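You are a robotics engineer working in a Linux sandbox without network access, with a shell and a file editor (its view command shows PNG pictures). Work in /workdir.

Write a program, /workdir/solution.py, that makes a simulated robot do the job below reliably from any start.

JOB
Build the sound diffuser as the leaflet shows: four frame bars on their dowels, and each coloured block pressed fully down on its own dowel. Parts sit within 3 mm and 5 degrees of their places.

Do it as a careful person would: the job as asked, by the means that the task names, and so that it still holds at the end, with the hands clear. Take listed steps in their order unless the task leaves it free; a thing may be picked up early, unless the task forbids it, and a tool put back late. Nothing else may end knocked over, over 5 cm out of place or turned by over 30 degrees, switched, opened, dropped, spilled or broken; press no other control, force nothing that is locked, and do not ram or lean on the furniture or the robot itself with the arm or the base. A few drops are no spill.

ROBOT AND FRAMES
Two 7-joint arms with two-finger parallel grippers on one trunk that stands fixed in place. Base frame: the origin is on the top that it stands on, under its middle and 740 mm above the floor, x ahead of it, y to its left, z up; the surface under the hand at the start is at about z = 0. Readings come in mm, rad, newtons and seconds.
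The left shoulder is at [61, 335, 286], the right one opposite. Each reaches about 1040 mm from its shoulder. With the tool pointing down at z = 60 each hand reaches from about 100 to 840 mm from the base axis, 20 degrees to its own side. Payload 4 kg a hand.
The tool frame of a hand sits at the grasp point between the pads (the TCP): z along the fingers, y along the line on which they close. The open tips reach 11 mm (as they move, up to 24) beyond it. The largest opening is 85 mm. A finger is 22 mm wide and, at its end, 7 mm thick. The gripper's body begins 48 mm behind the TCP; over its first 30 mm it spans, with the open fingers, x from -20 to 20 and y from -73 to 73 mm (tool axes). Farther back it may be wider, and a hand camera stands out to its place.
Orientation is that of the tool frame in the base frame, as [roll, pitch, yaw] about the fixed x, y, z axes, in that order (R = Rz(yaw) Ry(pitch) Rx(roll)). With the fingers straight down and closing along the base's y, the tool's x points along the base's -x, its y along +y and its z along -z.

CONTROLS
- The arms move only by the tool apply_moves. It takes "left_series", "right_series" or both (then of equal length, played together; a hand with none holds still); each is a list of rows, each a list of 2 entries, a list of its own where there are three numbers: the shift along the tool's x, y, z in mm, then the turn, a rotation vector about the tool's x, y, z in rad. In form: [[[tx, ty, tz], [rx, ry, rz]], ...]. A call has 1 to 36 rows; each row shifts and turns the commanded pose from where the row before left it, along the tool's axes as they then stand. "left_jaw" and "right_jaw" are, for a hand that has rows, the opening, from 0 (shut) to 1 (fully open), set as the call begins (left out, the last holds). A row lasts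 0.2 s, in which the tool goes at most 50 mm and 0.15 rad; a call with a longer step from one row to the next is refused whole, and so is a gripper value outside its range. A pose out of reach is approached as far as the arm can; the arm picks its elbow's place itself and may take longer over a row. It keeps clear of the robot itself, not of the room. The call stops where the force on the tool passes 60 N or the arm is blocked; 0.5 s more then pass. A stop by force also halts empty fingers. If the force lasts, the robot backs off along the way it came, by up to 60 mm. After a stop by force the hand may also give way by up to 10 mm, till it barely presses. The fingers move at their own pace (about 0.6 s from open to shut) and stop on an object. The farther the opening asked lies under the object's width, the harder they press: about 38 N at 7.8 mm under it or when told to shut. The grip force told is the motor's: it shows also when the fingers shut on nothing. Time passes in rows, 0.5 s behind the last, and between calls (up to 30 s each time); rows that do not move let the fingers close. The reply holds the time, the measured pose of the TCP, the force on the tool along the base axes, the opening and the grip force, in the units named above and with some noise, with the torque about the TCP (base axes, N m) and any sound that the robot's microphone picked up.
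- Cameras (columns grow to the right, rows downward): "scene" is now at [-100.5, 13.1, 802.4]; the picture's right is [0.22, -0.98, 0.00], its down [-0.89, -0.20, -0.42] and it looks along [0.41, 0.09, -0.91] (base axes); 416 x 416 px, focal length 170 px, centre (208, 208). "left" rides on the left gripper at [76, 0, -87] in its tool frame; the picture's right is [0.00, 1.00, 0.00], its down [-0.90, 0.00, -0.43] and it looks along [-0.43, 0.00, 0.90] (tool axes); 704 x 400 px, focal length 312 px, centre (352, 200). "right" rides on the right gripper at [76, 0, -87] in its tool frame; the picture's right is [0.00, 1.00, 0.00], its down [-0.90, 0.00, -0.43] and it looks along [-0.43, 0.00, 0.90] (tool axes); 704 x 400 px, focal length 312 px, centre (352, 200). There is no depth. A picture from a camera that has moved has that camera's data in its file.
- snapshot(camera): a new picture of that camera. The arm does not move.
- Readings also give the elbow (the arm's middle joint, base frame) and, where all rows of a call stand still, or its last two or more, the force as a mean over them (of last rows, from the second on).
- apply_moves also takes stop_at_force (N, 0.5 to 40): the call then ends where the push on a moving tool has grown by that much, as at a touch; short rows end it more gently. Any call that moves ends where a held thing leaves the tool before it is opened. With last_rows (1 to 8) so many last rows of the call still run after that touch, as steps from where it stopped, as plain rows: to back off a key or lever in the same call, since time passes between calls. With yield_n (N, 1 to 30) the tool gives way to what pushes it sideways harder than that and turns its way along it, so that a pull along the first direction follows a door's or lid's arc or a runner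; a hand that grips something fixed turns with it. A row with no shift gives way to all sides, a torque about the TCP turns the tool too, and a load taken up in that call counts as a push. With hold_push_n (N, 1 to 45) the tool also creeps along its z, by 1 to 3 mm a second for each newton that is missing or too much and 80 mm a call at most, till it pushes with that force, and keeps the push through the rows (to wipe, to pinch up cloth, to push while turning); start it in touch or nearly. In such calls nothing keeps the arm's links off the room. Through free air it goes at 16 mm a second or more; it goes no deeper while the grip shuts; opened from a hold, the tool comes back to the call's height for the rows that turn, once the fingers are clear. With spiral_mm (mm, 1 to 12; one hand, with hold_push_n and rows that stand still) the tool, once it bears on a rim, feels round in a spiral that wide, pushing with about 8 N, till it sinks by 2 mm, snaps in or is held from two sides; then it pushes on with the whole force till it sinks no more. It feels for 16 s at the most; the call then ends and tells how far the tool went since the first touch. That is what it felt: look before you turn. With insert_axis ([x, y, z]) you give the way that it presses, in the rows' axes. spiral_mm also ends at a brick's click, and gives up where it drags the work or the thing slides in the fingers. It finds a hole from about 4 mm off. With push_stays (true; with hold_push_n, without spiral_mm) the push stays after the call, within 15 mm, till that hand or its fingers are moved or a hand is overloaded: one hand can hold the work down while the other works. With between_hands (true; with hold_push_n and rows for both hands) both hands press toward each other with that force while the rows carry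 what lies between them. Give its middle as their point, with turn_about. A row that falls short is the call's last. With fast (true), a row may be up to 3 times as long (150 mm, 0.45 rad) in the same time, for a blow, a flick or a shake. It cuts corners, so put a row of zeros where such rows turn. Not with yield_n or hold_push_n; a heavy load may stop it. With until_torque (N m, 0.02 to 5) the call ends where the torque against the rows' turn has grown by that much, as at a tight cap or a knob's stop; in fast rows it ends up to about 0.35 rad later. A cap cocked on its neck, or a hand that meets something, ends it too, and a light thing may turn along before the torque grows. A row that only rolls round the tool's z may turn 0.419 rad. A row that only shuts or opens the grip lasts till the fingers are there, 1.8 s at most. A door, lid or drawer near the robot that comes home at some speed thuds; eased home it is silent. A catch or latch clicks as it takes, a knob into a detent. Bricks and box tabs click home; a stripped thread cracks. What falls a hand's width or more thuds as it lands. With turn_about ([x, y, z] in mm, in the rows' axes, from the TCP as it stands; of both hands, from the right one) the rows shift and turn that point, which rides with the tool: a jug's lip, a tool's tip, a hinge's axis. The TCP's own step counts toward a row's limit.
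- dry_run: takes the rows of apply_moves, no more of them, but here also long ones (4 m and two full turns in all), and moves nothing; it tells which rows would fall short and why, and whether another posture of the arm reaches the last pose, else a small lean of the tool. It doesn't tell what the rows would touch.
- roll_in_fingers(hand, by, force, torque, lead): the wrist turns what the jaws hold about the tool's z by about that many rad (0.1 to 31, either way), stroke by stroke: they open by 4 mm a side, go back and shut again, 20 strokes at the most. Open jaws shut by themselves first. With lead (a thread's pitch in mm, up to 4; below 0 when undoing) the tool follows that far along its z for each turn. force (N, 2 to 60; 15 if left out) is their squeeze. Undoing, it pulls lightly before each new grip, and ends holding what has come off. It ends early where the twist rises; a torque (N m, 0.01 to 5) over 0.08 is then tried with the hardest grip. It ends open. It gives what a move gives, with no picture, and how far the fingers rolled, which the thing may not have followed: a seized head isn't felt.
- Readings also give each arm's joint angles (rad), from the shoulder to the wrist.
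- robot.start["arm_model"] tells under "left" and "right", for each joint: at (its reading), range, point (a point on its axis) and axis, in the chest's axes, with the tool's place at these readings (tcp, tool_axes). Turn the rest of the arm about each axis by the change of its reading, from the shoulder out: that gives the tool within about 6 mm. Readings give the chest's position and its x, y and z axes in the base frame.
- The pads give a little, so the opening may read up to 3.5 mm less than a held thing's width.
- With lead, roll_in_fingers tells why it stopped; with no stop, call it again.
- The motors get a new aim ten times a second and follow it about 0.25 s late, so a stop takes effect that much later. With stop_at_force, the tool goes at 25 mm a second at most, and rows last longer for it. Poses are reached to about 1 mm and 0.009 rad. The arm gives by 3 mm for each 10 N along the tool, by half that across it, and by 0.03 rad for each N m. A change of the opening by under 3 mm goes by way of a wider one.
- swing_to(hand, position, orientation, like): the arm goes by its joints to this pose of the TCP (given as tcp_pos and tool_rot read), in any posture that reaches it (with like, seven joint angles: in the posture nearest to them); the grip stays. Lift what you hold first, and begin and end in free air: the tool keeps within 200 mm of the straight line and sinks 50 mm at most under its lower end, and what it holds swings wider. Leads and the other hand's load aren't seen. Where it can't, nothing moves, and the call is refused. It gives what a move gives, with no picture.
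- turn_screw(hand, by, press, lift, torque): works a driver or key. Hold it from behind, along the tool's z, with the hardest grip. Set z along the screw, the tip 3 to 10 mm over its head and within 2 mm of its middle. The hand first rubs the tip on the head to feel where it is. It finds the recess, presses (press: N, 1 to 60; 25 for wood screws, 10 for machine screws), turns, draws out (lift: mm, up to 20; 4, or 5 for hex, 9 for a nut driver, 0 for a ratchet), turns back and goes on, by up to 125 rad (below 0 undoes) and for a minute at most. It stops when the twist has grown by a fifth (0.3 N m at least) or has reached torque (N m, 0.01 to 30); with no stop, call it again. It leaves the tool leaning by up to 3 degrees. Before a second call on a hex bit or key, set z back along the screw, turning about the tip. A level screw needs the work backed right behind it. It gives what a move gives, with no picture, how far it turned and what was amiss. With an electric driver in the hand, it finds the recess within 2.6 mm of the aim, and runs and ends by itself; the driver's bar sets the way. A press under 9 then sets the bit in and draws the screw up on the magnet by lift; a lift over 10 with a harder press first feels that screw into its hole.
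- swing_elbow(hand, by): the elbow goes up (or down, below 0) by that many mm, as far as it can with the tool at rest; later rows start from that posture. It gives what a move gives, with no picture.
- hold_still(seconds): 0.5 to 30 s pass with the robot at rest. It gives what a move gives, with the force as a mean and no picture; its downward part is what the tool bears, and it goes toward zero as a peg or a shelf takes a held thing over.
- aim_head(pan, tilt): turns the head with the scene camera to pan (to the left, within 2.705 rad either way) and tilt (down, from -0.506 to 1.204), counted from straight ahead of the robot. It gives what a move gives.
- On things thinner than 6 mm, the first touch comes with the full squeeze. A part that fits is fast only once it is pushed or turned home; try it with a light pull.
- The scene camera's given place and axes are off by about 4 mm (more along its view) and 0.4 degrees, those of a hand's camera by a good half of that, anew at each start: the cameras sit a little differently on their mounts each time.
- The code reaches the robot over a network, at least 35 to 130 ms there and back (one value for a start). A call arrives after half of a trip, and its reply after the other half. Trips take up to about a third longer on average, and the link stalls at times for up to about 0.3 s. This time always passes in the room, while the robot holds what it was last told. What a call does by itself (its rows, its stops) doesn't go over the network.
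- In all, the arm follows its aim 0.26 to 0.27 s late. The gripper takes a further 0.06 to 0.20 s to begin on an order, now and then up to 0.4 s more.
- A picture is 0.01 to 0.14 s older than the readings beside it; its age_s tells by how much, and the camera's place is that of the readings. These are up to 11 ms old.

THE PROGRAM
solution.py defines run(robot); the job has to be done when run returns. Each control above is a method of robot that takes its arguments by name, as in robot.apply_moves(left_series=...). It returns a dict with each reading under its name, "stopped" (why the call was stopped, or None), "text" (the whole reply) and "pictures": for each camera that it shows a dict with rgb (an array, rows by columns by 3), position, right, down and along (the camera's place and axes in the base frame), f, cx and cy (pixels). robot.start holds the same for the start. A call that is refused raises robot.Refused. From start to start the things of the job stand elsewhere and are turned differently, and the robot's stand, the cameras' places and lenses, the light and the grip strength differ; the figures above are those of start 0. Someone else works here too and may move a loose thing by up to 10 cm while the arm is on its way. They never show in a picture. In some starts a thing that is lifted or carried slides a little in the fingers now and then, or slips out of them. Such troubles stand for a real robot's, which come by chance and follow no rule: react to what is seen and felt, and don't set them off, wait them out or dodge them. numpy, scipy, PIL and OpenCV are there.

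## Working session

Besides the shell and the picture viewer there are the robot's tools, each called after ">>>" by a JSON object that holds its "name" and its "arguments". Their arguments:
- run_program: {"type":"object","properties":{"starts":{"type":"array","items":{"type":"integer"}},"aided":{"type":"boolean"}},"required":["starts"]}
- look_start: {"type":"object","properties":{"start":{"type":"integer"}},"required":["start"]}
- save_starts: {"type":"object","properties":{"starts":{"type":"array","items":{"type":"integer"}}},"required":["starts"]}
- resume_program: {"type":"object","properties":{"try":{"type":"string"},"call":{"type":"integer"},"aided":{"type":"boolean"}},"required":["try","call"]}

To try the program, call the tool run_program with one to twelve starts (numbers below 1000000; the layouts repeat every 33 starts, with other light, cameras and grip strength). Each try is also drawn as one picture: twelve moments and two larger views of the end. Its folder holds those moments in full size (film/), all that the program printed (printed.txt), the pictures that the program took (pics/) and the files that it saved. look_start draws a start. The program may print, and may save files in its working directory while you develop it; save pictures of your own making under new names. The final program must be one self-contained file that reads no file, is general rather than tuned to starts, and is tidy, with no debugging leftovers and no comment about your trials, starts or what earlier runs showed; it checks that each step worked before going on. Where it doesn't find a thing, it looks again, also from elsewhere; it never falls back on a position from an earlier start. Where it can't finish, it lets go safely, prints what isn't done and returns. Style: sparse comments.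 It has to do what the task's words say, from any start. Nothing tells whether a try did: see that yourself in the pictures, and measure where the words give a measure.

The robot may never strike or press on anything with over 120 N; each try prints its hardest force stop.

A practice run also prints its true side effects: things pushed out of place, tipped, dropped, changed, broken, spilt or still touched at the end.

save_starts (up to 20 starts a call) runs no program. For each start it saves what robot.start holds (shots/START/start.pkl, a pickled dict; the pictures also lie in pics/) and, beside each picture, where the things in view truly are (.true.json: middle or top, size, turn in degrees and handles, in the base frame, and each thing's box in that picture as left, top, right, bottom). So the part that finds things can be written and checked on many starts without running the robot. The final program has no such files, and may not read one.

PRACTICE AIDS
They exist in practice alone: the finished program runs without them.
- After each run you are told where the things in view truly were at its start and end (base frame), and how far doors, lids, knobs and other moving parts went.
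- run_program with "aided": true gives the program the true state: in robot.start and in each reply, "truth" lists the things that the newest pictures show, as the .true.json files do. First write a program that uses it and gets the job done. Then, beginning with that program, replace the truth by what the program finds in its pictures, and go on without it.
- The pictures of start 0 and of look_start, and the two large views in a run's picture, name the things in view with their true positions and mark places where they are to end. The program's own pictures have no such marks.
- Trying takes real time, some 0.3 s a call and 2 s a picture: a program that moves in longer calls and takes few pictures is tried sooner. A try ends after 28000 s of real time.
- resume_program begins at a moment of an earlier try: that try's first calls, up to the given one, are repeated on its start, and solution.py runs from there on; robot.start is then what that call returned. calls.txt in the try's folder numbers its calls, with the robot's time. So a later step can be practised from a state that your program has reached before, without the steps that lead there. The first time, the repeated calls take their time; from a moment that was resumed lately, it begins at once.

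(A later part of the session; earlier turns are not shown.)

```bash
cd /workdir && cat src/g_job.py
```

```text
SURVEY = ((300, 370, 0, 0), (480, 350, 0, 0), (400, 90, PI, 0), (250, 90, PI, 0.3))
SURVEY_SHIFTS = ((0, 0, 0), (30, -50, -40), (-10, 50, -70))
BARE_BOARD = Shape([PLATE], [hole for bar in PLACES[:4] for hole in holes(bar)])
BOARD_FREEDOM = (20, 20, 1.5, 0.004, 0.004, 0.5)
SEAT_FREEDOM = (1, 1, 3, 0.02, 0.02, 0.01)


class Bench:
    """What is known about the things on the table, and the ways of looking that keep it up to date."""

    def __init__(self, rig):
        self.rig = rig
        self.board, self.clutter, self.filled, self.loose, self.leaflets = None, None, [], [], []
        self.overview, self.latest = [], []
        self.faint, self.unsure, self.guessed = [], [], []  # Parts seen poorly; holes to be sought; holes not seen.
        self.shifts = {hand: itertools.cycle(SURVEY_SHIFTS) for hand in HANDS}

    def placed(self, box):
        return box.at(self.board @ box.T)

    def built(self):
        return [self.placed(box) for box in assembly(self.filled).boxes]

    def others(self, *parts):
        return [p for p in self.loose if p not in parts]

    def obstacles(self, *parts, clutter=False, give=0):
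        """All things but these parts, each with the margin to keep from it. give lessens that of the ground."""
        dowels = [Box(self.board @ pose((x, y, 25)), (7, 7, 10)) for x, y, _ in assembly(self.filled).dowels]
        plate, *seated = self.built()
        return ([(box, 1 - give) for box in (TABLE, plate)] + [(box, 1) for box in seated + dowels]
                + [(part, 2.5) for part in self.others(*parts)] + [(box, 8) for box in self.leaflets]
                + [(self.clutter, 0)] * clutter)

    def mind_height(self):
        self.rig.safe_height = max(SAFE_HEIGHT, *(box.top + 30 for box in self.loose + self.built()))

    def open_places(self):
        return [i for i in range(len(PLACES)) if i not in self.filled]

    def missing(self):
        known = [p.kind for p in (*self.loose, self.rig.held) if p]
        counts = {kind: sum(PLACES[i].kind == kind for i in self.open_places()) - known.count(kind) for kind in STEPS}
        return {kind: count for kind, count in counts.items() if count > 0}

    def scan(self, hand):
        """Pictures of the hand's side of the table, from other spots each time."""
        self.rig.use(hand)
        side, (dx, dy, dz) = np.sign(SHOULDER[hand][1]), next(self.shifts[hand])
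        views = [self.rig.look_from(pointing(x + dx, 50 + side * (y + dy), 420 + dz, PI - side * turn, tilt))
                 for x, y, turn, tilt in SURVEY]
        if self.rig.cameras[hand].table is None:
            self.rig.cameras[hand].table = table_colour(views)
        return views

    def calibrate(self):
        """Learns from the bare board how the camera sits on its mount, and which way round the board lies."""
        camera, views = self.rig.cameras[self.rig.hand], []
        if (T := find_board(self.overview)) is not None:
            views = self.rig.look_round(T[:2, 3], (210, 170, 210), (2.2, 0.7, -0.9))
            T = find_board(views, area=around(T[:2, 3], 260))
        if T is None:
            return False
        T = refine(T, BARE_BOARD, views, reaches=(8, 6, 4, 2.9, 2, 1.5), camera=camera)[0]
        T, margin = orient_board(T, views, ())
        T, support, _ = refine(T, assembly([]), views, reaches=(2, 1.5, 1, 1), camera=camera)
        note("calibrated", T[:2, 3], math.degrees(yaw_of(T)), margin, support, camera.error[:3, 3])  #D
        if margin < 0.4 or support < 0.75:
            camera.error = np.eye(4)
            return False
        self.board = T
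        self.overview += views
        return True

    def survey(self):
        waiting = list(HANDS)
        for hand in HANDS * 3:
            if hand in waiting:
                self.overview += self.scan(hand)
                if self.calibrate():
                    waiting.remove(hand)
        if waiting:
            raise Setback("the board was not made out")
        self.leaflets = find_leaflets(self.overview)
        found = find_parts(self.overview, self.missing(), self.built(), self.leaflets)
        note("found", len(found), sorted((round(m, 2), p.kind) for p, m in found.items())[:3])  #D
        self.clutter = Clutter(self.overview, [*found, *self.built()])
        self.loose = [part for part in found if not self.doubt(part)]
        if self.missing():
            self.look_again(self.board[:3, 3])

    def doubt(self, part):
        """Pieces of the other things on the table may look a little like parts."""
        return 0.25 * (self.clutter.distance(part.middle * (1, 1, 0)) < 1)

    def looks(self, point):
        """Pictures from round the point, round the board, over the whole table and round the faint parts."""
        rig = self.rig
        yield rig.look_round(point)
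        if np.linalg.norm((point - self.board[:3, 3])[:2]) > 80:
            yield rig.look_round(self.board[:3, 3])
        for hand in [rig.hand] if rig.held else sorted(HANDS, key=lambda h: h != rig.hand):
            yield self.scan(hand)
        for part in self.faint[:2]:
            rig.use(rig.hand if rig.held else min(HANDS, key=lambda h: np.linalg.norm(SHOULDER[h] - part.middle)))
            yield rig.look_round(part.middle)

    def look_again(self, point):
        """Looks, beginning at the point, till no part is missing or faint."""
        self.latest = []
        for views in self.looks(point):
            self.latest += views
            self.update(point)
            if not (self.missing() or self.faint):
                break

    def update(self, point):
        """Brings all that the latest pictures show up to date. Something may have fallen near the point."""
        views, self.loose = self.latest, self.others(*self.faint)
        self.update_board(views)
        for part in list(self.loose):
            blockers = self.others(part) + self.built()
            if in_sight(part, views, blockers):
                fitted, match = fit_part(part, views, blockers, rim=0.5)
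                part.T = fitted.T
                if match < 0.33:
                    note("gone", part.kind, part.middle, match)  #D
                    self.loose.remove(part)
        known = self.loose + self.built()
        near = known + [Box(pose((*point[:2], 0)), (160, 160, 30))]
        found = find_parts(views, self.missing(), known, self.leaflets, near, self.doubt)
        note("refound", [(p.kind, p.middle.round(), p.T[2, :3].round(2), round(m, 2)) for p, m in found.items()], self.missing())  #D
        self.loose += found
        self.unsure += found
        self.faint = [part for part, match in found.items() if match < SURE_MATCH]
        self.mind_height()

    def update_board(self, views):
        shape = assembly(self.filled)
        T, support, count = refine(self.board, shape, views, self.loose, reaches=(2.9, 2, 1.5, 1.5))
        if support < 0.7 and (found := find_board(views, self.filled, around(self.board[:2, 3], 260))) is not None:
            found = flat(*found[:3, 3], yaw_of(self.board) + wrap(yaw_of(found) - yaw_of(self.board), PI / 2))
            if not self.filled:
                found = orient_board(found, views, self.loose)[0]
            fit = refine(found, shape, views)
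            T, support, count = max((T, support, count), fit, key=lambda f: f[1] * min(f[2], 300))
        note("update board", T[:2, 3], math.degrees(yaw_of(T)), support, count)  #D
        if support > 0.6 and count > 100:
            self.board = T

    def track_board(self, view, *blockers):
        """The board as this picture shows it, which takes in the arm's errors of height and lean."""
        fits = [refine(self.board, assembly(self.filled), [view], [*self.loose, *blockers], BOARD_FREEDOM, reaches)
                for reaches in ((2.9, 2.5, 2, 1.2, 1), (5, 4, 2.9, 2, 1.2, 1))]
        T, support, count = max(fits, key=lambda fit: fit[1])
        note("  board", (inv(self.board) @ T)[:3, 3], math.degrees(yaw_of(inv(self.board) @ T)), support, count)  #D
        if support < 0.6 or count < 40:
            raise Setback("the board is not where it was")
        self.board = flat(*T[:2, 3], 0, yaw_of(T))
        return T

    def track_held(self, view):
        held, support = fit_held(self.rig.held, view, self.built() + self.loose)
        if support > 0.5:
            self.rig.held = held

    def track_part(self, part, view):
        if view.eye[2] < 1.5 * part.top:  # A level view does not tell how far off a tall part stands.
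            return
        fitted, match = fit_part(part, [view], self.others(part) + self.built(), (6, 4, 2.5, 1.5, 1), rim=0)
        note("  part", fitted.middle - part.middle, math.degrees(angle(fitted.T, part.T)), match)  #D
        if match < 0.35:
            raise Setback(f"the {part.kind} part is not where it was")
        part.T = fitted.T

    def is_seated(self, index, views, board):
        """Whether the pictures show the part down on its place; None if they hardly show it."""
        place = PLACES[index].at(board @ PLACES[index].T)
        blockers = self.loose + [self.placed(PLACES[i]) for i in self.filled if i != index]
        fits = [refine(raised(place.T, lift), plain(place), views, blockers, SEAT_FREEDOM, (3, 2, 1.2, 1))
                for lift in (0, 9)]
        T, support, count = fits[int(fits[1][1] > fits[0][1] + 0.05)]
        off = np.linalg.norm(holes(place.at(T)) - holes(place), axis=1).max()
        note("  seated", index, T[:3, 3] - place.middle, off, support, fits[1][1], count)  #D
        return None if count < 20 else bool(support > 0.5 and off < 4.5)

    def confirm(self, index):
        """Looks at a part that has just been let go on its place, a second time from elsewhere if in doubt."""
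        view = self.rig.look()
        if self.is_seated(index, [view], self.track_board(view, self.placed(PLACES[index]))):
            return True
        views = self.rig.look_round(self.board[:3, 3], (230, 230, 230))
        self.update_board(views)
        return self.is_seated(index, views, self.board)

    def inspect(self):
        """Looks the whole assembly over and reopens the places whose parts are seen not to sit."""
        views = self.rig.look_round(self.board[:3, 3], (230, 230, 230))
        self.update_board(views)
        self.filled = [i for i in self.filled if self.is_seated(i, views, self.board) is not False]

    def find_holes(self, part):
        """Finds out on which side a part that was found anew has its holes."""
        rig, blockers, options = self.rig, self.others(part) + self.built(), sides(part)
        for tries_left in range(4, -1, -1):
            marks, seen = np.transpose([hole_mark(side, self.latest, blockers) for side in options])
            unseen = [side for side, weight in zip(options, seen) if weight < 0.5]
            note("  holes", part.kind, np.array([side.T[2, 2] for side in options]), marks, seen)  #D
            if marks.max() > 0.1 or len(unseen) < 2 or not tries_left:
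                break
            hand, tool = self.vantage(unseen, blockers)
            if hand is None:
                break
            rig.use(hand)
            self.latest.append(rig.look_from(tool))
            part.T = fit_part(part, self.latest, blockers, (2, 1.5))[0].T
            options = sides(part)
        if marks.max() <= 0.1 and len(unseen) > 1:
            self.guessed.append(part)
        part.T = options[int(np.argmax(marks + [0.003 * side.T[2, 2] for side in options]))].T

    def vantage(self, options, blockers):
        """The hand and the pose from which the holes would show best in these poses of a part."""
        view, best = copy.copy(self.latest[-1]), (0.2, None, None)
        z = self.rig.safe_height + 20
        for hand, side, turn in itertools.product(HANDS, np.arange(12) * PI / 6, (-2.2, -1.1, 0, 1.1, 2.2)):
            tool = overlook(hand, options[0].middle + (140 * math.cos(side), 140 * math.sin(side), 0), z, turn)
            view.given = tool @ view.camera.mount
            if reach_slack(hand, tool) > 0 and all(gap(view.given, old.given) > 20 for old in self.latest):
                worth = sum(min(0.7, hole_sight(option, view, blockers).sum()) for option in options)
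                best = max(best, (worth - 0.15 * (hand != self.rig.hand), hand, tool), key=lambda b: b[0])
        return best[1:]

    def free_spots(self, part):
        """Bare spots of the table with room round them, as (cost, x, y)."""
        grid = ground_grid(((100, 520), (-400, 500)))
        room = np.minimum(self.clutter.distance(grid) - 15, 110)
        for box in self.others(part) + self.built() + self.leaflets + COLUMNS + [HEAD_POLE]:
            room = np.minimum(room, np.min([box.distance(grid + (0, 0, z)) for z in (10, 60)], 0))
        room -= 0.05 * np.linalg.norm(grid - (330, 50, 0), axis=-1)
        spots = []
        for _ in range(8):
            cell = np.unravel_index(room.argmax(), room.shape)
            spots.append((max(0, 80 - room[cell]) / 25, *grid[cell][:2]))
            room[np.linalg.norm(grid - grid[cell], axis=-1) < 70] = -100
        return spots


PATIENCE = 40
GIVE = 2.5
SIGHT_BIAS = np.array([0.5, 0, 0])
TAPS = [(2.0, PI * k / 1.5) for k in (0, 1, 2, 0.5, 1.5, 2.5)] + [(3.4, PI * (k + 0.5) / 3) for k in range(6)]


class Job:
    def __init__(self, robot):
        self.rig = Rig(robot)
        self.bench = Bench(self.rig)
        self.banned, self.regrip, self.idle = [], False, 0

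    def board_targets(self, part):
        """The open places of the part's kind over which nothing lies, in each of its turns."""
        bench, targets = self.bench, []
        for i in bench.open_places():
            place = bench.placed(PLACES[i])
            shaft = Box(raised(place.T, 60), place.size + (0, 0, 120))
            if place.kind == part.kind and not any(overlap(p, shaft) for p in bench.others(part)):
                targets += [Target(T, i) for T in turns(place)]
        return [target for target in targets if on_dowel(part, target.T)] or targets

    def table_targets(self, part, flips, ahead=True):
        """Poses on free spots from which the part needs that many flips."""
        obstacles = [(box, 8) for box, _ in self.bench.obstacles(part, clutter=True) if box is not TABLE]
        targets, look_ahead = [], functools.partial(self.onward_cost, part) if ahead else None
        for (cost, x, y), stance, yaw in itertools.product(self.bench.free_spots(part), STANCES, np.arange(8) * PI / 4):
            aside = standing(part.kind, stance, x, y, yaw)
            if flips_needed(aside) == flips and (flips < flips_needed(part) or gap(aside.T, part.T) > 50):
                if clearance(aside.surface(15)[0], obstacles) > 0:
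                    targets.append(Target(aside.T, None, cost, look_ahead))
        return targets

    def onward_cost(self, part, T):
        """How hard it is to bring the part a step nearer to the board once it stands at T."""
        flips = flips_needed(part.at(T))
        targets = self.table_targets(part, flips - 1, False) if flips else self.board_targets(part)
< truncated lines 288-319 >
...lips_needed(p))))

    def put_aside(self, part):
        return self.cheapest([part], lambda p: self.table_targets(p, flips_needed(p), False)) or self.push(part)

    def make_room(self, part, move, depth=2):
        """A plan that takes away a loose part which stands in the way of this move of the part."""
        bench, loose = self.bench, self.bench.loose
        near = sorted(bench.others(part), key=lambda p: part.distance(p.middle))

        def works_without(count):
            bench.loose = [part] + near[count:]
            plan = move(part)
            bench.loose = loose
            return plan is not None

        if not (depth and near and works_without(len(near))):
            return None
        blocker = next(p for count, p in enumerate(near, 1) if works_without(count))
        return self.put_aside(blocker) or self.make_room(blocker, self.put_aside, depth - 1)

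    def moves(self, kind):
        """The moves that would bring the leaflet's step on, the most direct first; None where there is none."""
        due = [p for p in self.bench.loose if p.kind == kind]
        yield self.carry_on([p for p in self.bench.loose if not rests(p) or p.top > SAFE_HEIGHT], kind)
        yield self.carry_on(due, kind)
        yield from map(self.push, due)
        for part in due:
            yield self.make_room(part, lambda p: self.carry_on([p], kind) or self.push(p))

    def choose_drop(self, kind):
        """Where the part that is already in the hand goes."""
        rig = self.rig
        part = rig.held.at(rig.tool @ rig.held.T)
        options = [self.board_targets(part)] * (part.kind == kind and not self.regrip)
        options += [self.table_targets(part, flips, ahead) for ahead in (True, False) for flips in range(3)]
        for give, targets in itertools.product((GIVE, 10 * GIVE), options):
            obstacles = self.bench.obstacles(clutter=True, give=give)
            if (drop := best_drop(rig.hand, rig.held, targets, obstacles)) and (give == GIVE or drop[1].place is None):
                return Plan(drop[0], rig.hand, part, rig.tool, 0, drop[1])
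        raise Setback(f"there is no room to put the {part.kind} part down")

    def choose_pick(self, kind):
        """The best move that the robot's own check finds within reach."""
        rig, bench = self.rig, self.bench
        while bench.unsure:
            if (part := bench.unsure.pop()) in bench.loose:
                bench.find_holes(part)
        for _ in range(8):
            if not (plan := next(filter(None, self.moves(kind)), None)):
                break
            rig.use(plan.hand)
            first, second = (hover(tool, plan.held, rig.safe_height) for tool in (plan.pick, plan.drop))
            self.banned.append((plan.hand, plan.pick))
            if rig.can_follow([*route(rig.hand, rig.aim, first, None, rig.safe_height), plan.pick, first,
                               *route(rig.hand, first, second, plan.held, rig.safe_height), plan.drop]):
                return plan
            note("BANNED")  #D
        self.banned.clear()
        self.idle += PATIENCE // 5
        raise Setback(f"no {kind} part can be taken")

    def grasp(self, plan):
        rig, bench, part = self.rig, self.bench, plan.part
        rig.travel(rig.over(backed_off(plan.pick, 45), 10), opening=grip_width(plan.held) + plan.room)
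        bench.track_part(part, rig.look())
        rig.move(backed_off(part.T @ inv(plan.held.T), 45))
        bench.track_part(part, rig.look())
        grasp = part.T @ inv(plan.held.T)
        rig.move(backed_off(grasp, 36))
        if not rig.bring((0, 0, 0), grasp[:3, 3], stop_at_force=5):
            if gap(rig.tool, grasp) > 4:
                raise Setback("the fingers met something on the way down")
            rig.move(raised(rig.aim, 1.5))
        rig.set_jaws(0)
        rig.held = part.at(squared(inv(rig.tool) @ part.T))
        if not rig.holds():
            rig.held = None
            rig.set_jaws(rig.read("width") + 2 * plan.room)
            raise Setback(f"the fingers did not close on the {part.kind} part")
        bench.loose.remove(part)
        bench.faint = [other for other in bench.faint if other is not part]
        self.banned.pop()
        self.regrip = False

    def lift(self, plan):
        rig = self.rig
        if not rests(plan.part) and not rig.move(backed_off(rig.aim, 15), stop_at_force=6):
            rig.check_hold()
            self.release()
            raise Setback(f"the {plan.part.kind} part is stuck")
        rig.rise()
        rig.check_hold()

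    def sight(self, plan):
        """Looks at the held part and the board. Gives the tool pose that seats the part, and the seat."""
        rig, bench, place = self.rig, self.bench, PLACES[plan.place]
        rig.check_hold()
        view = rig.look()
        bench.track_held(view)
        board = bench.track_board(view, rig.held.at(view.tool @ rig.held.T))
        seat = carry(board, holes(place).mean(0)) - view.tool[:3, :3] @ SIGHT_BIAS
        target = min(turns(bench.placed(place)), key=lambda T: angle(T, plan.target))
        tool = level(target @ inv(rig.held.T))
        tool = pose(seat - carry(tool, holes(rig.held).mean(0))) @ tool
        if angle(rig.held.T, plan.held.T) + gap(rig.held.T, plan.held.T) / 60 > 0.07:
            cramped = pose_cost(rig.hand, tool, rig.held, RELEASE_ROOM, bench.obstacles(give=GIVE)) == math.inf
            if cramped or grip_depth(rig.held) < 8:
                self.regrip = True
                raise Setback(f"the {place.kind} part has slid too far in the fingers")
        return tool, seat

    def height(self, seat):
        return carry(self.rig.tool, holes(self.rig.held).mean(0))[2] - seat[2]

    def tap(self, spot):
        """Taps the part down round a spot that it bears on. Gives the shift at which it sinks in, or None."""
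        rig, foot = self.rig, holes(self.rig.held).mean(0)
        spot = spot + (0, 0, self.height(spot))
        for radius, turn in [(0, 0)] + TAPS:
            shift = np.array([radius * math.cos(turn), radius * math.sin(turn), 0])
            above = rig.placing(foot, spot + shift + (0, 0, 3))
            rig.move(raised(rig.aim, max(0, (above - rig.aim)[2, 3])), above, raised(above, -9), step=3)
            rig.check_hold()
            note("  tap", shift, self.height(spot), rig.read("wrist_force"))  #D
            if self.height(spot) < -3 and rig.read("wrist_force")[2] < 9:
                return shift
        return None

    def lower(self, place, seat):
        """Lowers the part from just over its neighbours. Tells whether it has got onto its dowel."""
        rig, foot = self.rig, holes(self.rig.held).mean(0)
        entry, away = way_in(place, self.bench.filled)
        away = self.bench.board[:3, :3] @ away
        for lift in (10, 6, 3):
            if not rig.bring(foot, seat + away + (0, 0, entry + lift), stop_at_force=8):
                return False
        note("  off", carry(rig.tool, foot) - seat - away - (0, 0, entry + 3))  #D
        rig.heard = ""
        stages = [away + (0, 0, 13)] + [np.array([0, 0, 12])] * int(away.any()) + [np.array([0, 0, 3])]
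        for _ in range(4):
            while rig.bring(foot, seat + stages[0], stop_at_force=8) and len(stages) > 1:
                stages.pop(0)
            rig.check_hold()
            note("  down", self.height(seat), rig.heard, rig.read("wrist_force"))  #D
            if self.height(seat) < 6.5 or "snap" in rig.heard:
                return True
            if self.height(seat) > entry + 5 or (shift := self.tap(seat + stages[0])) is None:
                break
            seat = seat + shift
            stages = [stage for stage in stages if stage[2] < self.height(seat)] or stages[-1:]
        return False

    def lies_flat(self, place):
        """Presses on a bar over each of its dowels with the shut fingers. Tells whether it is down at both."""
        rig = self.rig
        for spot in holes(place) + (0, 0, place.size[2]):
            costs = {hand: 4 * (hand != rig.hand) for hand in HANDS}
            if touch := best_touch(spot, heading(rig.aim)[0], self.bench.obstacles(give=GIVE), costs):
                hand, tool = touch
                rig.use(hand)
                rig.travel(rig.over(tool), opening=0)
                rig.move(raised(tool, 16))
                rig.move(raised(tool, -5), stop_at_force=8)
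                height = tip_height(rig.tool) - spot[2]
                note("  felt", hand, height, rig.read("wrist_force"), heading(tool))  #D
                rig.rise()
                if height > 3:
                    return False
        return True

    def press(self, index, seat):
        """Presses the part home, lets go and makes sure that it sits."""
        rig, bench, kind, snapped = self.rig, self.bench, PLACES[index].kind, False
        for push in (7, 7, 9, 10):
            rig.move(raised(rig.aim, rig.measured()[2, 3] - push - rig.aim[2, 3]), step=3)
            note("  press", self.height(seat), rig.heard, rig.read("wrist_force"), rig.read("moment"))  #D
            snapped = "snap" in rig.heard and self.height(seat) < 2.5
            bar_down = kind == "bar" and self.height(seat) < 2.5 and rig.read("wrist_force")[2] > 4
            if snapped or bar_down or self.height(seat) < -5 or not rig.holds():
                break
        rig.move(raised(rig.aim, rig.measured()[2, 3] - 0.5 - rig.aim[2, 3]), step=4)
        note("  RESID", rig.hand, rig.held.kind, rig.tool[:3, :3].T @ (carry(rig.tool, holes(rig.held).mean(0)) - seat), 0, rig.read("wrist_force"))  #D
        self.release()
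        if not (snapped or bench.confirm(index)) or kind == "bar" and not self.lies_flat(bench.placed(PLACES[index])):
            raise Setback(f"the {kind} part does not sit")
        bench.filled.append(index)

    def insert(self, plan):
        rig, place = self.rig, PLACES[plan.place]
        entry = way_in(place, self.bench.filled)[0]
        rig.travel(rig.over(plan.drop))
        goal, seat = self.sight(plan)
        for _ in range(2):
            rig.move(raised(goal, entry + 22))
            goal, seat = self.sight(plan)
            if angle(goal, rig.tool) > 0.009:
                rig.move(raised(goal, entry + 14))
            if self.lower(place, seat):
                return self.press(plan.place, seat)
            rig.move(raised(rig.aim, goal[2, 3] + entry + 14 - rig.aim[2, 3]), step=10)
        self.regrip = True
        raise Setback(f"the {place.kind} part did not go onto its dowel")

    def release(self):
        self.rig.set_jaws(grip_width(self.rig.held) + RELEASE_ROOM)
        self.rig.held = None
        self.rig.rise()

    def set_aside(self, plan):
        rig, bench = self.rig, self.bench
        rig.travel(rig.over(plan.drop))
        bench.track_held(rig.look())
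        goal = level(plan.target @ inv(rig.held.T))
        rig.move(raised(goal, 30))
        rig.move(raised(goal, -25), step=3, stop_at_force=3)
        rig.check_hold()
        part = plan.part.at(plan.target)
        bench.loose.append(part)
        bench.mind_height()
        self.release()
        bench.latest = [rig.look()]
        bench.track_part(part, bench.latest[0])
        if self.regrip or plan.part in bench.guessed:
            bench.unsure.append(part)

    def shove(self, plan):
        rig, bench, part = self.rig, self.bench, plan.part
        back = pose(SHOVE_ROOM * (plan.pick - plan.drop)[:3, 3] / gap(plan.pick, plan.drop))
        rig.travel(rig.over(plan.pick), opening=0)
        bench.track_part(part, rig.look())
        start = back @ part.T @ inv(plan.held.T)
        rig.move(raised(start, 100))
        if not rig.move(start, stop_at_force=5):
            raise Setback("the fingers met something on the way down")
        rig.move(plan.drop, stop_at_force=6)
        part.T = pose((rig.tool - plan.pick)[:3, 3] * (1, 1, 0)) @ part.T
        rig.move(back @ rig.aim)
        rig.rise()
        bench.look_again(part.middle)

    def advance(self):
        """One move toward the end of the leaflet's current step."""
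        rig, bench = self.rig, self.bench
        bench.mind_height()
        kind, holding = PLACES[bench.open_places()[0]].kind, rig.held is not None
        plan = self.choose_drop(kind) if holding else self.choose_pick(kind)
        note("PLAN", plan.part.kind + "(push)" * isinstance(plan, Shove), plan.hand, plan.part.middle.round(), plan.place, plan.target[:3, 3].round(), round(plan.cost, 1), heading(plan.pick), heading(plan.drop), plan.held.middle, plan.room, "ON DOWEL" * int(plan.needs_push_only))  #D
        if isinstance(plan, Shove):
            return self.shove(plan)
        if not holding:
            self.grasp(plan)
            if plan.needs_push_only:
                rig.heard = ""
                return self.press(plan.place, holes(bench.placed(PLACES[plan.place])).mean(0))
            self.lift(plan)
        return self.set_aside(plan) if plan.place is None else self.insert(plan)

    def clear_hand(self):
        """Lifts the hand clear of the parts, empty unless it holds its part properly."""
        rig = self.rig
        if rig.held and not rig.holds():
            rig.held = None
            rig.set_jaws(rig.read("width") + RELEASE_ROOM)
        rig.rise()

    def build(self):
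        """Works till all parts are seen to sit. Gives up once many moves in a row bring no progress."""
        rig, bench = self.rig, self.bench
        rig.begin()
        bench.survey()
        most, trouble = 0, None
        while self.idle < PATIENCE:
            try:
                if trouble:
                    trouble = None
                    self.clear_hand()
                    bench.look_again(rig.tool[:3, 3])
                if bench.open_places():
                    self.advance()
                else:
                    bench.inspect()
                    if not bench.open_places():
                        return
                    raise Setback("a part does not sit")
            except Setback as why:
                note("SETBACK", why)  #D
                print(str(why).replace("the ", "").replace(" part", "")[:40], end="; ")  #D
                trouble = why
            most, self.idle = (len(bench.filled), 0) if len(bench.filled) > most else (most, self.idle + 1)
        raise trouble or Setback("no headway was made")

    def withdraw(self):
        """Sets down what the hand may still hold and parks it."""
        self.clear_hand()
        if self.rig.held:
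            self.set_aside(self.choose_drop(None))
        self.rig.park()


def run(robot):
    job = Job(robot)
    inject(job)  #D
    for stage in (job.build, job.withdraw):
        try:
            stage()
        except Setback as why:
            print("Stopped:", why)
    left = [PLACES[i].kind for i in job.bench.open_places()]
    print("Not fitted: " + ", ".join(left) if left else "All parts are fitted.")
    dump(job)  #D
```

```bash
cd /workdir && sed -n 284,322p src/g_job.py; cat src/e_plan.py
```

```text
    def onward_cost(self, part, T):
        """How hard it is to bring the part a step nearer to the board once it stands at T."""
        flips = flips_needed(part.at(T))
        targets = self.table_targets(part, flips - 1, False) if flips else self.board_targets(part)
        obstacles = self.bench.obstacles(part, clutter=flips > 0)
        if plan := best_plan(part.at(T), targets, obstacles, dict.fromkeys(HANDS, 0)):
            return 0 if flips else plan.cost
        return 8 if flips < flips_needed(part) else math.inf

    def is_freed(self, part, T):
        """Whether a push to T keeps the part off the clutter and gives the fingers room that they lack now."""
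        clutter, obstacles = self.bench.clutter, self.bench.obstacles(part)
        if clutter.distance(part.at(T).surface(15)[0]).min() < min(5, clutter.distance(part.surface(15)[0]).min()):
            return False
        targets, hands = self.table_targets(part, flips_needed(part), False), dict.fromkeys(HANDS, 0)
        return (best_plan(part.at(T), targets, obstacles, hands)
                and not best_plan(part, targets, obstacles, hands, self.banned))

    def cheapest(self, parts, targets_for):
        costs = {hand: 0.4 * (hand != self.rig.hand) for hand in sorted(HANDS, key=lambda h: h != self.rig.hand)}
        best = None
        for part in parts:
            bound = best.cost - 0.1 if best else math.inf
            obstacles = self.bench.obstacles(part, clutter=targets_for != self.board_targets)
            best = best_plan(part, targets_for(part), obstacles, costs, self.banned, bound) or best
        return best

    def push(self, part):
        check = functools.partial(self.is_freed, part)
        return best_shove(part, self.bench.board, self.bench.obstacles(part), self.banned, check)

    def carry_on(self, parts, kind):
        """The best way to carry one of the parts onto the board, else to a better stance or spot."""
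        return (self.cheapest([p for p in parts if p.kind == kind and flips_needed(p) == 0], self.board_targets)
                or self.cheapest(parts, lambda p: self.table_targets(p, max(0, flips_needed(p) - 1)))
                or self.cheapest(parts, lambda p: self.table_targets(p, flips_needed(p))))

    def put_aside(self, part):
        return self.cheapest([part], lambda p: self.table_targets(p, flips_needed(p), False)) or self.push(part)


SAFE_HEIGHT = 142.0
PICK_ROOM, TIGHT_ROOM, RELEASE_ROOM, SHOVE_ROOM = 16.0, 8.0, 6.0, 7.0
TILTS = (0, 0.15, -0.15, 0.3, -0.3, 0.45, -0.45, -0.6, 0.6, -0.8, -1.0, -1.15)
NOTHING = Box(np.eye(4), (0, 0, 0))


def pointing(x, y, z, yaw, tilt=0.0):
    """A tool pose with the fingers down, tilted about the line on which they close."""
    return flat(x, y, z, yaw) @ pose(turn=(0, PI + tilt, 0))


def heading(tool):
    yaw = math.atan2(-tool[0, 1], tool[1, 1])
    return yaw, math.atan2(-tool[:2, 2] @ (math.cos(yaw), math.sin(yaw)), -tool[2, 2])


def level(tool):
    return pointing(*tool[:3, 3], *heading(tool))


def backed_off(tool, by):
    """The pose from which the open fingers slide down round a part."""
    up = (0, 0, 1) - tool[2, 1] * tool[:3, 1]
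    return pose(by * up / np.linalg.norm(up)) @ tool


def joints(hand, tool):
    """The joint angles with the elbow up, and the wrist's distance from the shoulder."""
    wrist = tool[:3, 3] - WRIST * tool[:3, 2] - SHOULDER[hand]
    distance, side = np.linalg.norm(wrist), 1 if hand == "left" else -1
    swing = math.atan2(wrist[1], wrist[0])
    elbow = math.acos(np.clip((distance ** 2 - UPPER_ARM ** 2 - FOREARM ** 2) / (2 * UPPER_ARM * FOREARM), -1, 1))
    lift = (math.atan2(math.hypot(*wrist[:2]), wrist[2])
            - math.atan2(FOREARM * math.sin(elbow), UPPER_ARM + FOREARM * math.cos(elbow)))
    R = inv(flat(0, 0, 0, swing) @ pose(turn=(0, lift + elbow, 0))) @ tool
    twist, bend, roll = math.atan2(R[1, 2], R[0, 2]), math.acos(np.clip(R[2, 2], -1, 1)), math.atan2(-R[2, 1], R[2, 0])
    return [-side * swing, lift, 0.0, elbow, side * twist, bend, side * roll], distance


def reach_slack(hand, tool):
    """Below 0 out of reach, from 1 on well within it."""
    (swing, _, _, _, twist, bend, roll), distance = joints(hand, tool)
    return min((distance - 252) / 40, (724 - distance) / 50, (2.75 - abs(roll)) / 0.5, (1.97 - bend) / 0.2,
               (bend - 0.2) / 0.3, (2.0 - abs(twist)) / 0.5, (2.2 - abs(swing)) / 0.4)


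@functools.lru_cache(None)
def hand_points(width, room):
    boxes = [(box, 7) for w in (width, min(85, width + room)) for box in fingers(w)] + [(box, 14) for box in HAND_BODY]
    points = np.vstack([box.surface(step)[0] for box, step in boxes])
    return points[np.unique(np.round(points / 2), axis=0, return_index=True)[1]]


def clearance(points, obstacles):
    """The least room between the points and the (box, margin) obstacles, up to 20 mm."""
    room, low, high = 20.0, points.min(0), points.max(0)
    for box, margin in obstacles:
        extent = abs(box.T[:3, :3]) @ box.size / 2 + room + margin
        if (box.middle + extent > low).all() and (box.middle - extent < high).all():
            near = points[(abs(points - box.middle) < extent).all(1)]
            if len(near):
                room = min(room, box.distance(near).min() - margin)
    return room


def outline(tool, held=None):
    points = hand_points(36, PICK_ROOM)
    return carry(tool, np.vstack([points, held.corners()]) if held else points)


def hover(tool, held, height, least=50):
    """The pose above in which the hand and its load are clear of this height."""
    return raised(tool, max(height - outline(tool, held)[:, 2].min(), least))


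def robot_room(hand, points):
    """How far the points keep from the columns of the arms and of the head."""
    columns = [(*SHOULDER[h][:2], 60, 350 if h == hand else 750) for h in HANDS] + [(-15, 0, 64, 900)]
    return min(np.hypot(points[:, 0] - x, points[:, 1] - y).min(initial=200, where=points[:, 2] < top) - radius
               for x, y, radius, top in columns)


def pose_cost(hand, tool, held, room, obstacles):
    """What it costs to grip or let go of the held part at this pose."""
    slack, tilt = reach_slack(hand, tool), heading(tool)[1]
    if slack < 0 or not -1.25 < tilt < 0.85:
        return math.inf
    above = hover(tool, held, SAFE_HEIGHT)
    slack = min(slack, reach_slack(hand, above), *(robot_room(hand, outline(T)) / 15 for T in (tool, above)))
    if slack < 0:
        return math.inf
    way = [tool] + [backed_off(tool, by) for by in (20, 45) if abs(tool[2, 1]) > 0.03]
    free = min(clearance(carry(T, hand_points(grip_width(held), room)), obstacles) for T in way)
    if free < 0:
        return math.inf
    return 3 * max(0, 1 - slack) ** 2 + 3 * max(0, 1 - free / 7) ** 2 + 2 * tilt ** 2


def grip_width(held):
    return float(held.size[np.argmax(abs(held.T[1, :3]))])


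def grips(part):
    """Ways to take the part as (cost, tool pose), cheapest first."""
    up, found = int(np.argmax(abs(part.T[2, :3]))), []
    height, down = part.size[up], -part.T[:3, up] * np.sign(part.T[2, up])
    for axis in (a for a in range(3) if a != up and part.size[a] < 65):
        other = 3 - axis - up
        spare = int((part.size[other] / 2 - 16) / 13)
        depths = (13.5, 10, 7) if height < 20 else [d for d in (35, 29, 21, 13) if d < height - 5]
        for sign, tilt, depth, shift in itertools.product((1, -1), TILTS, depths, range(-spare, spare + 1)):
            tool = pose(part.middle + 13 * shift * part.T[:3, other] - (height - depth) / 2 * down)
            tool[:3, :3] = np.column_stack([np.cross(sign * part.T[:3, axis], down), sign * part.T[:3, axis], down])
            tool = tool @ pose(turn=(0, tilt, 0)) @ pose((0, 0, depth / 2 - 8 * abs(tilt) - tip_reach(part.size[axis])))
            cost = abs(tilt) + 100 / depth - 100 / depths[0] + (0.6 if part.kind == "bar" else 0.15) * abs(shift)
            found.append((cost + 3 * abs(tool[2, 1]), tool))
    return sorted(found, key=lambda grip: grip[0])


def grip_depth(held):
    """How far the part reaches in between the fingers."""
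    points = held.surface(4)[0]
    return tip_reach(grip_width(held)) - points[abs(points[:, 0]) < 11, 2].min(initial=99)


def turns(part):
    count = 2 if part.kind == "bar" else 4
    return [part.T @ flat(0, 0, 0, 2 * PI * k / count) for k in range(count)]


def flips_needed(part):
    """How many quarter turns in the hand bring the part's holes to face down."""
    if part.T[2, 2] > 0.7:
        return 0
    return 1 if (abs(part.T[2, 0]) > 0.7 if part.kind == "bar" else part.T[2, 2] > -0.7) else 2


def on_dowel(part, target):
    """Whether the part is already most of the way to this pose on the board."""
    off = part.middle - target[:3, 3]
    return math.hypot(*off[:2]) < 3 and abs(off[2]) < 7 and angle(part.T, target) < 0.07


class Target:
    """A pose in which a part may be set down: on a place of the board, or aside, to be taken on from there."""

    def __init__(self, T, place=None, cost=0.0, look_ahead=None):
        self.T, self.place, self.cost, self.look_ahead = T, place, cost, look_ahead

    def onward_cost(self):
        return self.look_ahead(self.T) if self.look_ahead else 0.0


class Plan:
    """A hand takes the part at the pose pick and sets it down at the target."""

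    def __init__(self, cost, hand, part, pick, room, target):
        self.cost, self.hand, self.part, self.pick, self.room = cost, hand, part, pick, room
        self.target, self.place = target.T, target.place
        self.held = part.at(inv(pick) @ part.T)
        self.drop = level(target.T @ inv(self.held.T))
        self.needs_push_only = target.place is not None and part.kind != "bar" and on_dowel(part, target.T)


class Shove(Plan):
    """A hand pushes the part, from the pose pick, out of a spot where the fingers have no room."""


def is_banned(hand, tool, banned):
    return any(h == hand and gap(T, tool) < 30 and angle(T, tool) < 0.1 for h, T in banned)


def best_drop(hand, held, targets, obstacles, bound=math.inf):
    """The cheapest of the targets for a held part, with its cost, or None."""
    best, back = None, inv(held.T)
    for target in targets:
        tool = target.T @ back
        if target.cost < bound and abs(tool[2, 1]) < 0.4 and tool[2, 2] < -0.3:
            cost = target.cost + pose_cost(hand, level(tool), held, RELEASE_ROOM, obstacles)
            if cost < bound and (cost := cost + target.onward_cost) < bound:
                best, bound = (cost, target), cost - 0.1
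    return best


def best_plan(part, targets, obstacles, hand_costs, banned=(), bound=math.inf):
    """The cheapest plan that brings the part to one of the targets, or None."""
    best, targets = None, sorted(targets, key=lambda target: target.cost)
    for (own, pick), (hand, extra) in itertools.product(grips(part), hand_costs.items()):
        if own + extra >= bound or is_banned(hand, pick, banned):
            continue
        held = part.at(inv(pick) @ part.T)
        cost, room = pose_cost(hand, pick, held, PICK_ROOM, obstacles), PICK_ROOM
        if 1.5 < cost:
            cost, room = min((cost, room), (1.5 + pose_cost(hand, pick, held, TIGHT_ROOM, obstacles), TIGHT_ROOM))
        cost += own + extra
        if drop := cost < bound and best_drop(hand, held, targets, obstacles, bound - cost):
            best = Plan(cost + drop[0], hand, part, pick, room, drop[1])
            bound = best.cost - 0.1
    return best


def shoves(part, board):
    """Poses in which the shut fingers touch the part, to push it square to a side or along an edge of the board."""
    points, corners = part.surface(4)[0] - part.middle, part.corners()
    for (own, frame), axis, sign in itertools.product(((0, part.T), (2, board)), range(3), (1, -1)):
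        way = sign * frame[:3, axis] * (1, 1, 0)
        if np.linalg.norm(way) < 0.6:
            continue
        way /= np.linalg.norm(way)
        across, foot = np.cross(way, (0, 0, 1)), corners[np.argsort(corners @ way)[:4], 2].min()
        for side, tilt, offset in itertools.product((1, -1), (0, 0.35, -0.35), (0, 8, -8)):
            tip = part.middle + offset * across + way * (min(points[abs(points @ across - offset) < 14] @ way) - 14)
            tool = pointing(*tip[:2], foot + 7, math.atan2(way[1], way[0]) + side * PI / 2, tilt)
            yield own + abs(offset) / 16, tool @ pose((0, 0, -tip_reach(0))), way


def best_shove(part, board, obstacles, banned, check):
    """The cheapest plan that pushes the part to a spot which passes the check, or None."""
    plans, points = [], part.surface(9)[0]
    beside = [(box, min(0, box.distance(points).min()) - 1.5) for box, _ in obstacles]
    for (own, tool, way), hand in itertools.product(shoves(part, board), HANDS):
        if is_banned(hand, tool, banned) or part.distance(carry(tool, hand_points(0, 0))).min() < -1:
            continue
        cost = pose_cost(hand, pose(-SHOVE_ROOM * way) @ tool, NOTHING, 0, obstacles)
        for length in range(15, 151, 15):
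            cost = max(cost, pose_cost(hand, pose(length * way) @ tool, NOTHING, 0, obstacles))
            if cost == math.inf or clearance(points + length * way, beside) < 0:
                break
            if length % 30 == 0:
                target = Target(pose(length * way) @ part.T)
                plans.append(Shove(own + cost + length / 100, hand, part, tool, 0, target))
    passes = functools.lru_cache(None)(lambda *spot: check(pose(spot - part.middle) @ part.T))
    return next((p for p in sorted(plans, key=lambda p: p.cost) if passes(*p.target[:3, 3].round())), None)


def tip_height(tool):
    return carry(tool, hand_points(0, 0))[:, 2].min()


def best_touch(spot, yaw, obstacles, hand_costs):
    """A hand and a pose, with about this yaw, in which its shut fingers bear on the spot from above, or None."""
    best, bound = None, math.inf
    for turn, tilt in itertools.product(np.arange(-3, 5) * PI / 4, (0, 0.3, -0.3, -0.6)):
        tool = pointing(*spot, yaw + turn, tilt) @ pose((0, 0, -tip_reach(0)))
        tool = raised(tool, spot[2] - tip_height(tool))
        for hand, extra in hand_costs.items():
            if (cost := extra + 0.3 * abs(turn) + pose_cost(hand, tool, NOTHING, 0, obstacles)) < bound:
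                best, bound = (hand, tool), cost
    return best


def open_air(hand, point):
    """The nearest spot over which the upright hand can turn freely."""
    spot, shoulder = np.array(point[:2], float), SHOULDER[hand][:2]
    for _ in range(3):
        for column in (shoulder * (1, -1), np.array([-15.0, 0])):
            spot[0] = max(spot[0], column[0] + math.sqrt(max(0, 195 ** 2 - (spot[1] - column[1]) ** 2)))
        spot[0] = min(spot[0], 460)
        radius = np.linalg.norm(spot - shoulder)
        spot = shoulder + (spot - shoulder) * np.clip(radius, 290, 620) / radius
    return spot


def overlook(hand, point, z, turn):
    """A pose for a look from over the point, with the hand turned by so much from its middle posture."""
    spot, shoulder = open_air(hand, point), SHOULDER[hand]
    swing = math.atan2(spot[1] - shoulder[1], spot[0] - shoulder[0])
    return pointing(*spot, z, swing + PI - turn * np.sign(shoulder[1]))


def route(hand, start, goal, held, height):
    """Poses from one hovering pose to another, upright in between and round the hand's own shoulder."""
    ends, height = [], hover(pointing(0, 0, 0, 0), held, height + 10)[2, 3]
    for tool in (start, goal):
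        out = open_air(hand, tool[:3, 3]) - SHOULDER[hand][:2]
        swing = math.atan2(out[1], out[0])
        ends.append([np.linalg.norm(out), swing, max(tool[2, 3], height), (heading(tool)[0] - swing) % (2 * PI)])
    path = []
    for radius, swing, z, yaw in np.linspace(*ends, 7):
        spot = open_air(hand, SHOULDER[hand][:2] + radius * np.array([math.cos(swing), math.sin(swing)]))
        path.append(pointing(*spot, z, np.clip(yaw, 0.45, 2 * PI - 0.45) + swing))
    return path + [goal]


def squared(T):
    """A part's pose in the tool frame once the pads have centred and squared it."""
    axis = T[:3, np.argmax(abs(T[1, :3]))]
    turn = np.cross(axis * np.sign(axis[1]), (0, 1, 0))
    return pose(T[:3, 3] * (1, 0, 1), turn) @ pose(-T[:3, 3]) @ T


def way_in(place, filled):
    """The height over the board at which a part meets something, and a shift that keeps a bar off its neighbours."""
    beside = [PLACES[i] for i in filled if place.distance(PLACES[i].surface(9)[0]).min() < 4]
    away = np.zeros(3)
    for bar in beside * (place.kind == "bar"):
        away += -place.T[:3, 0] if carry(inv(place.T), bar.middle)[0] > 0 else place.T[:3, 1]
    return max([DOWEL_TOP] + [box.top for box in beside]) - BOARD_TOP, 1.3 * away
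```

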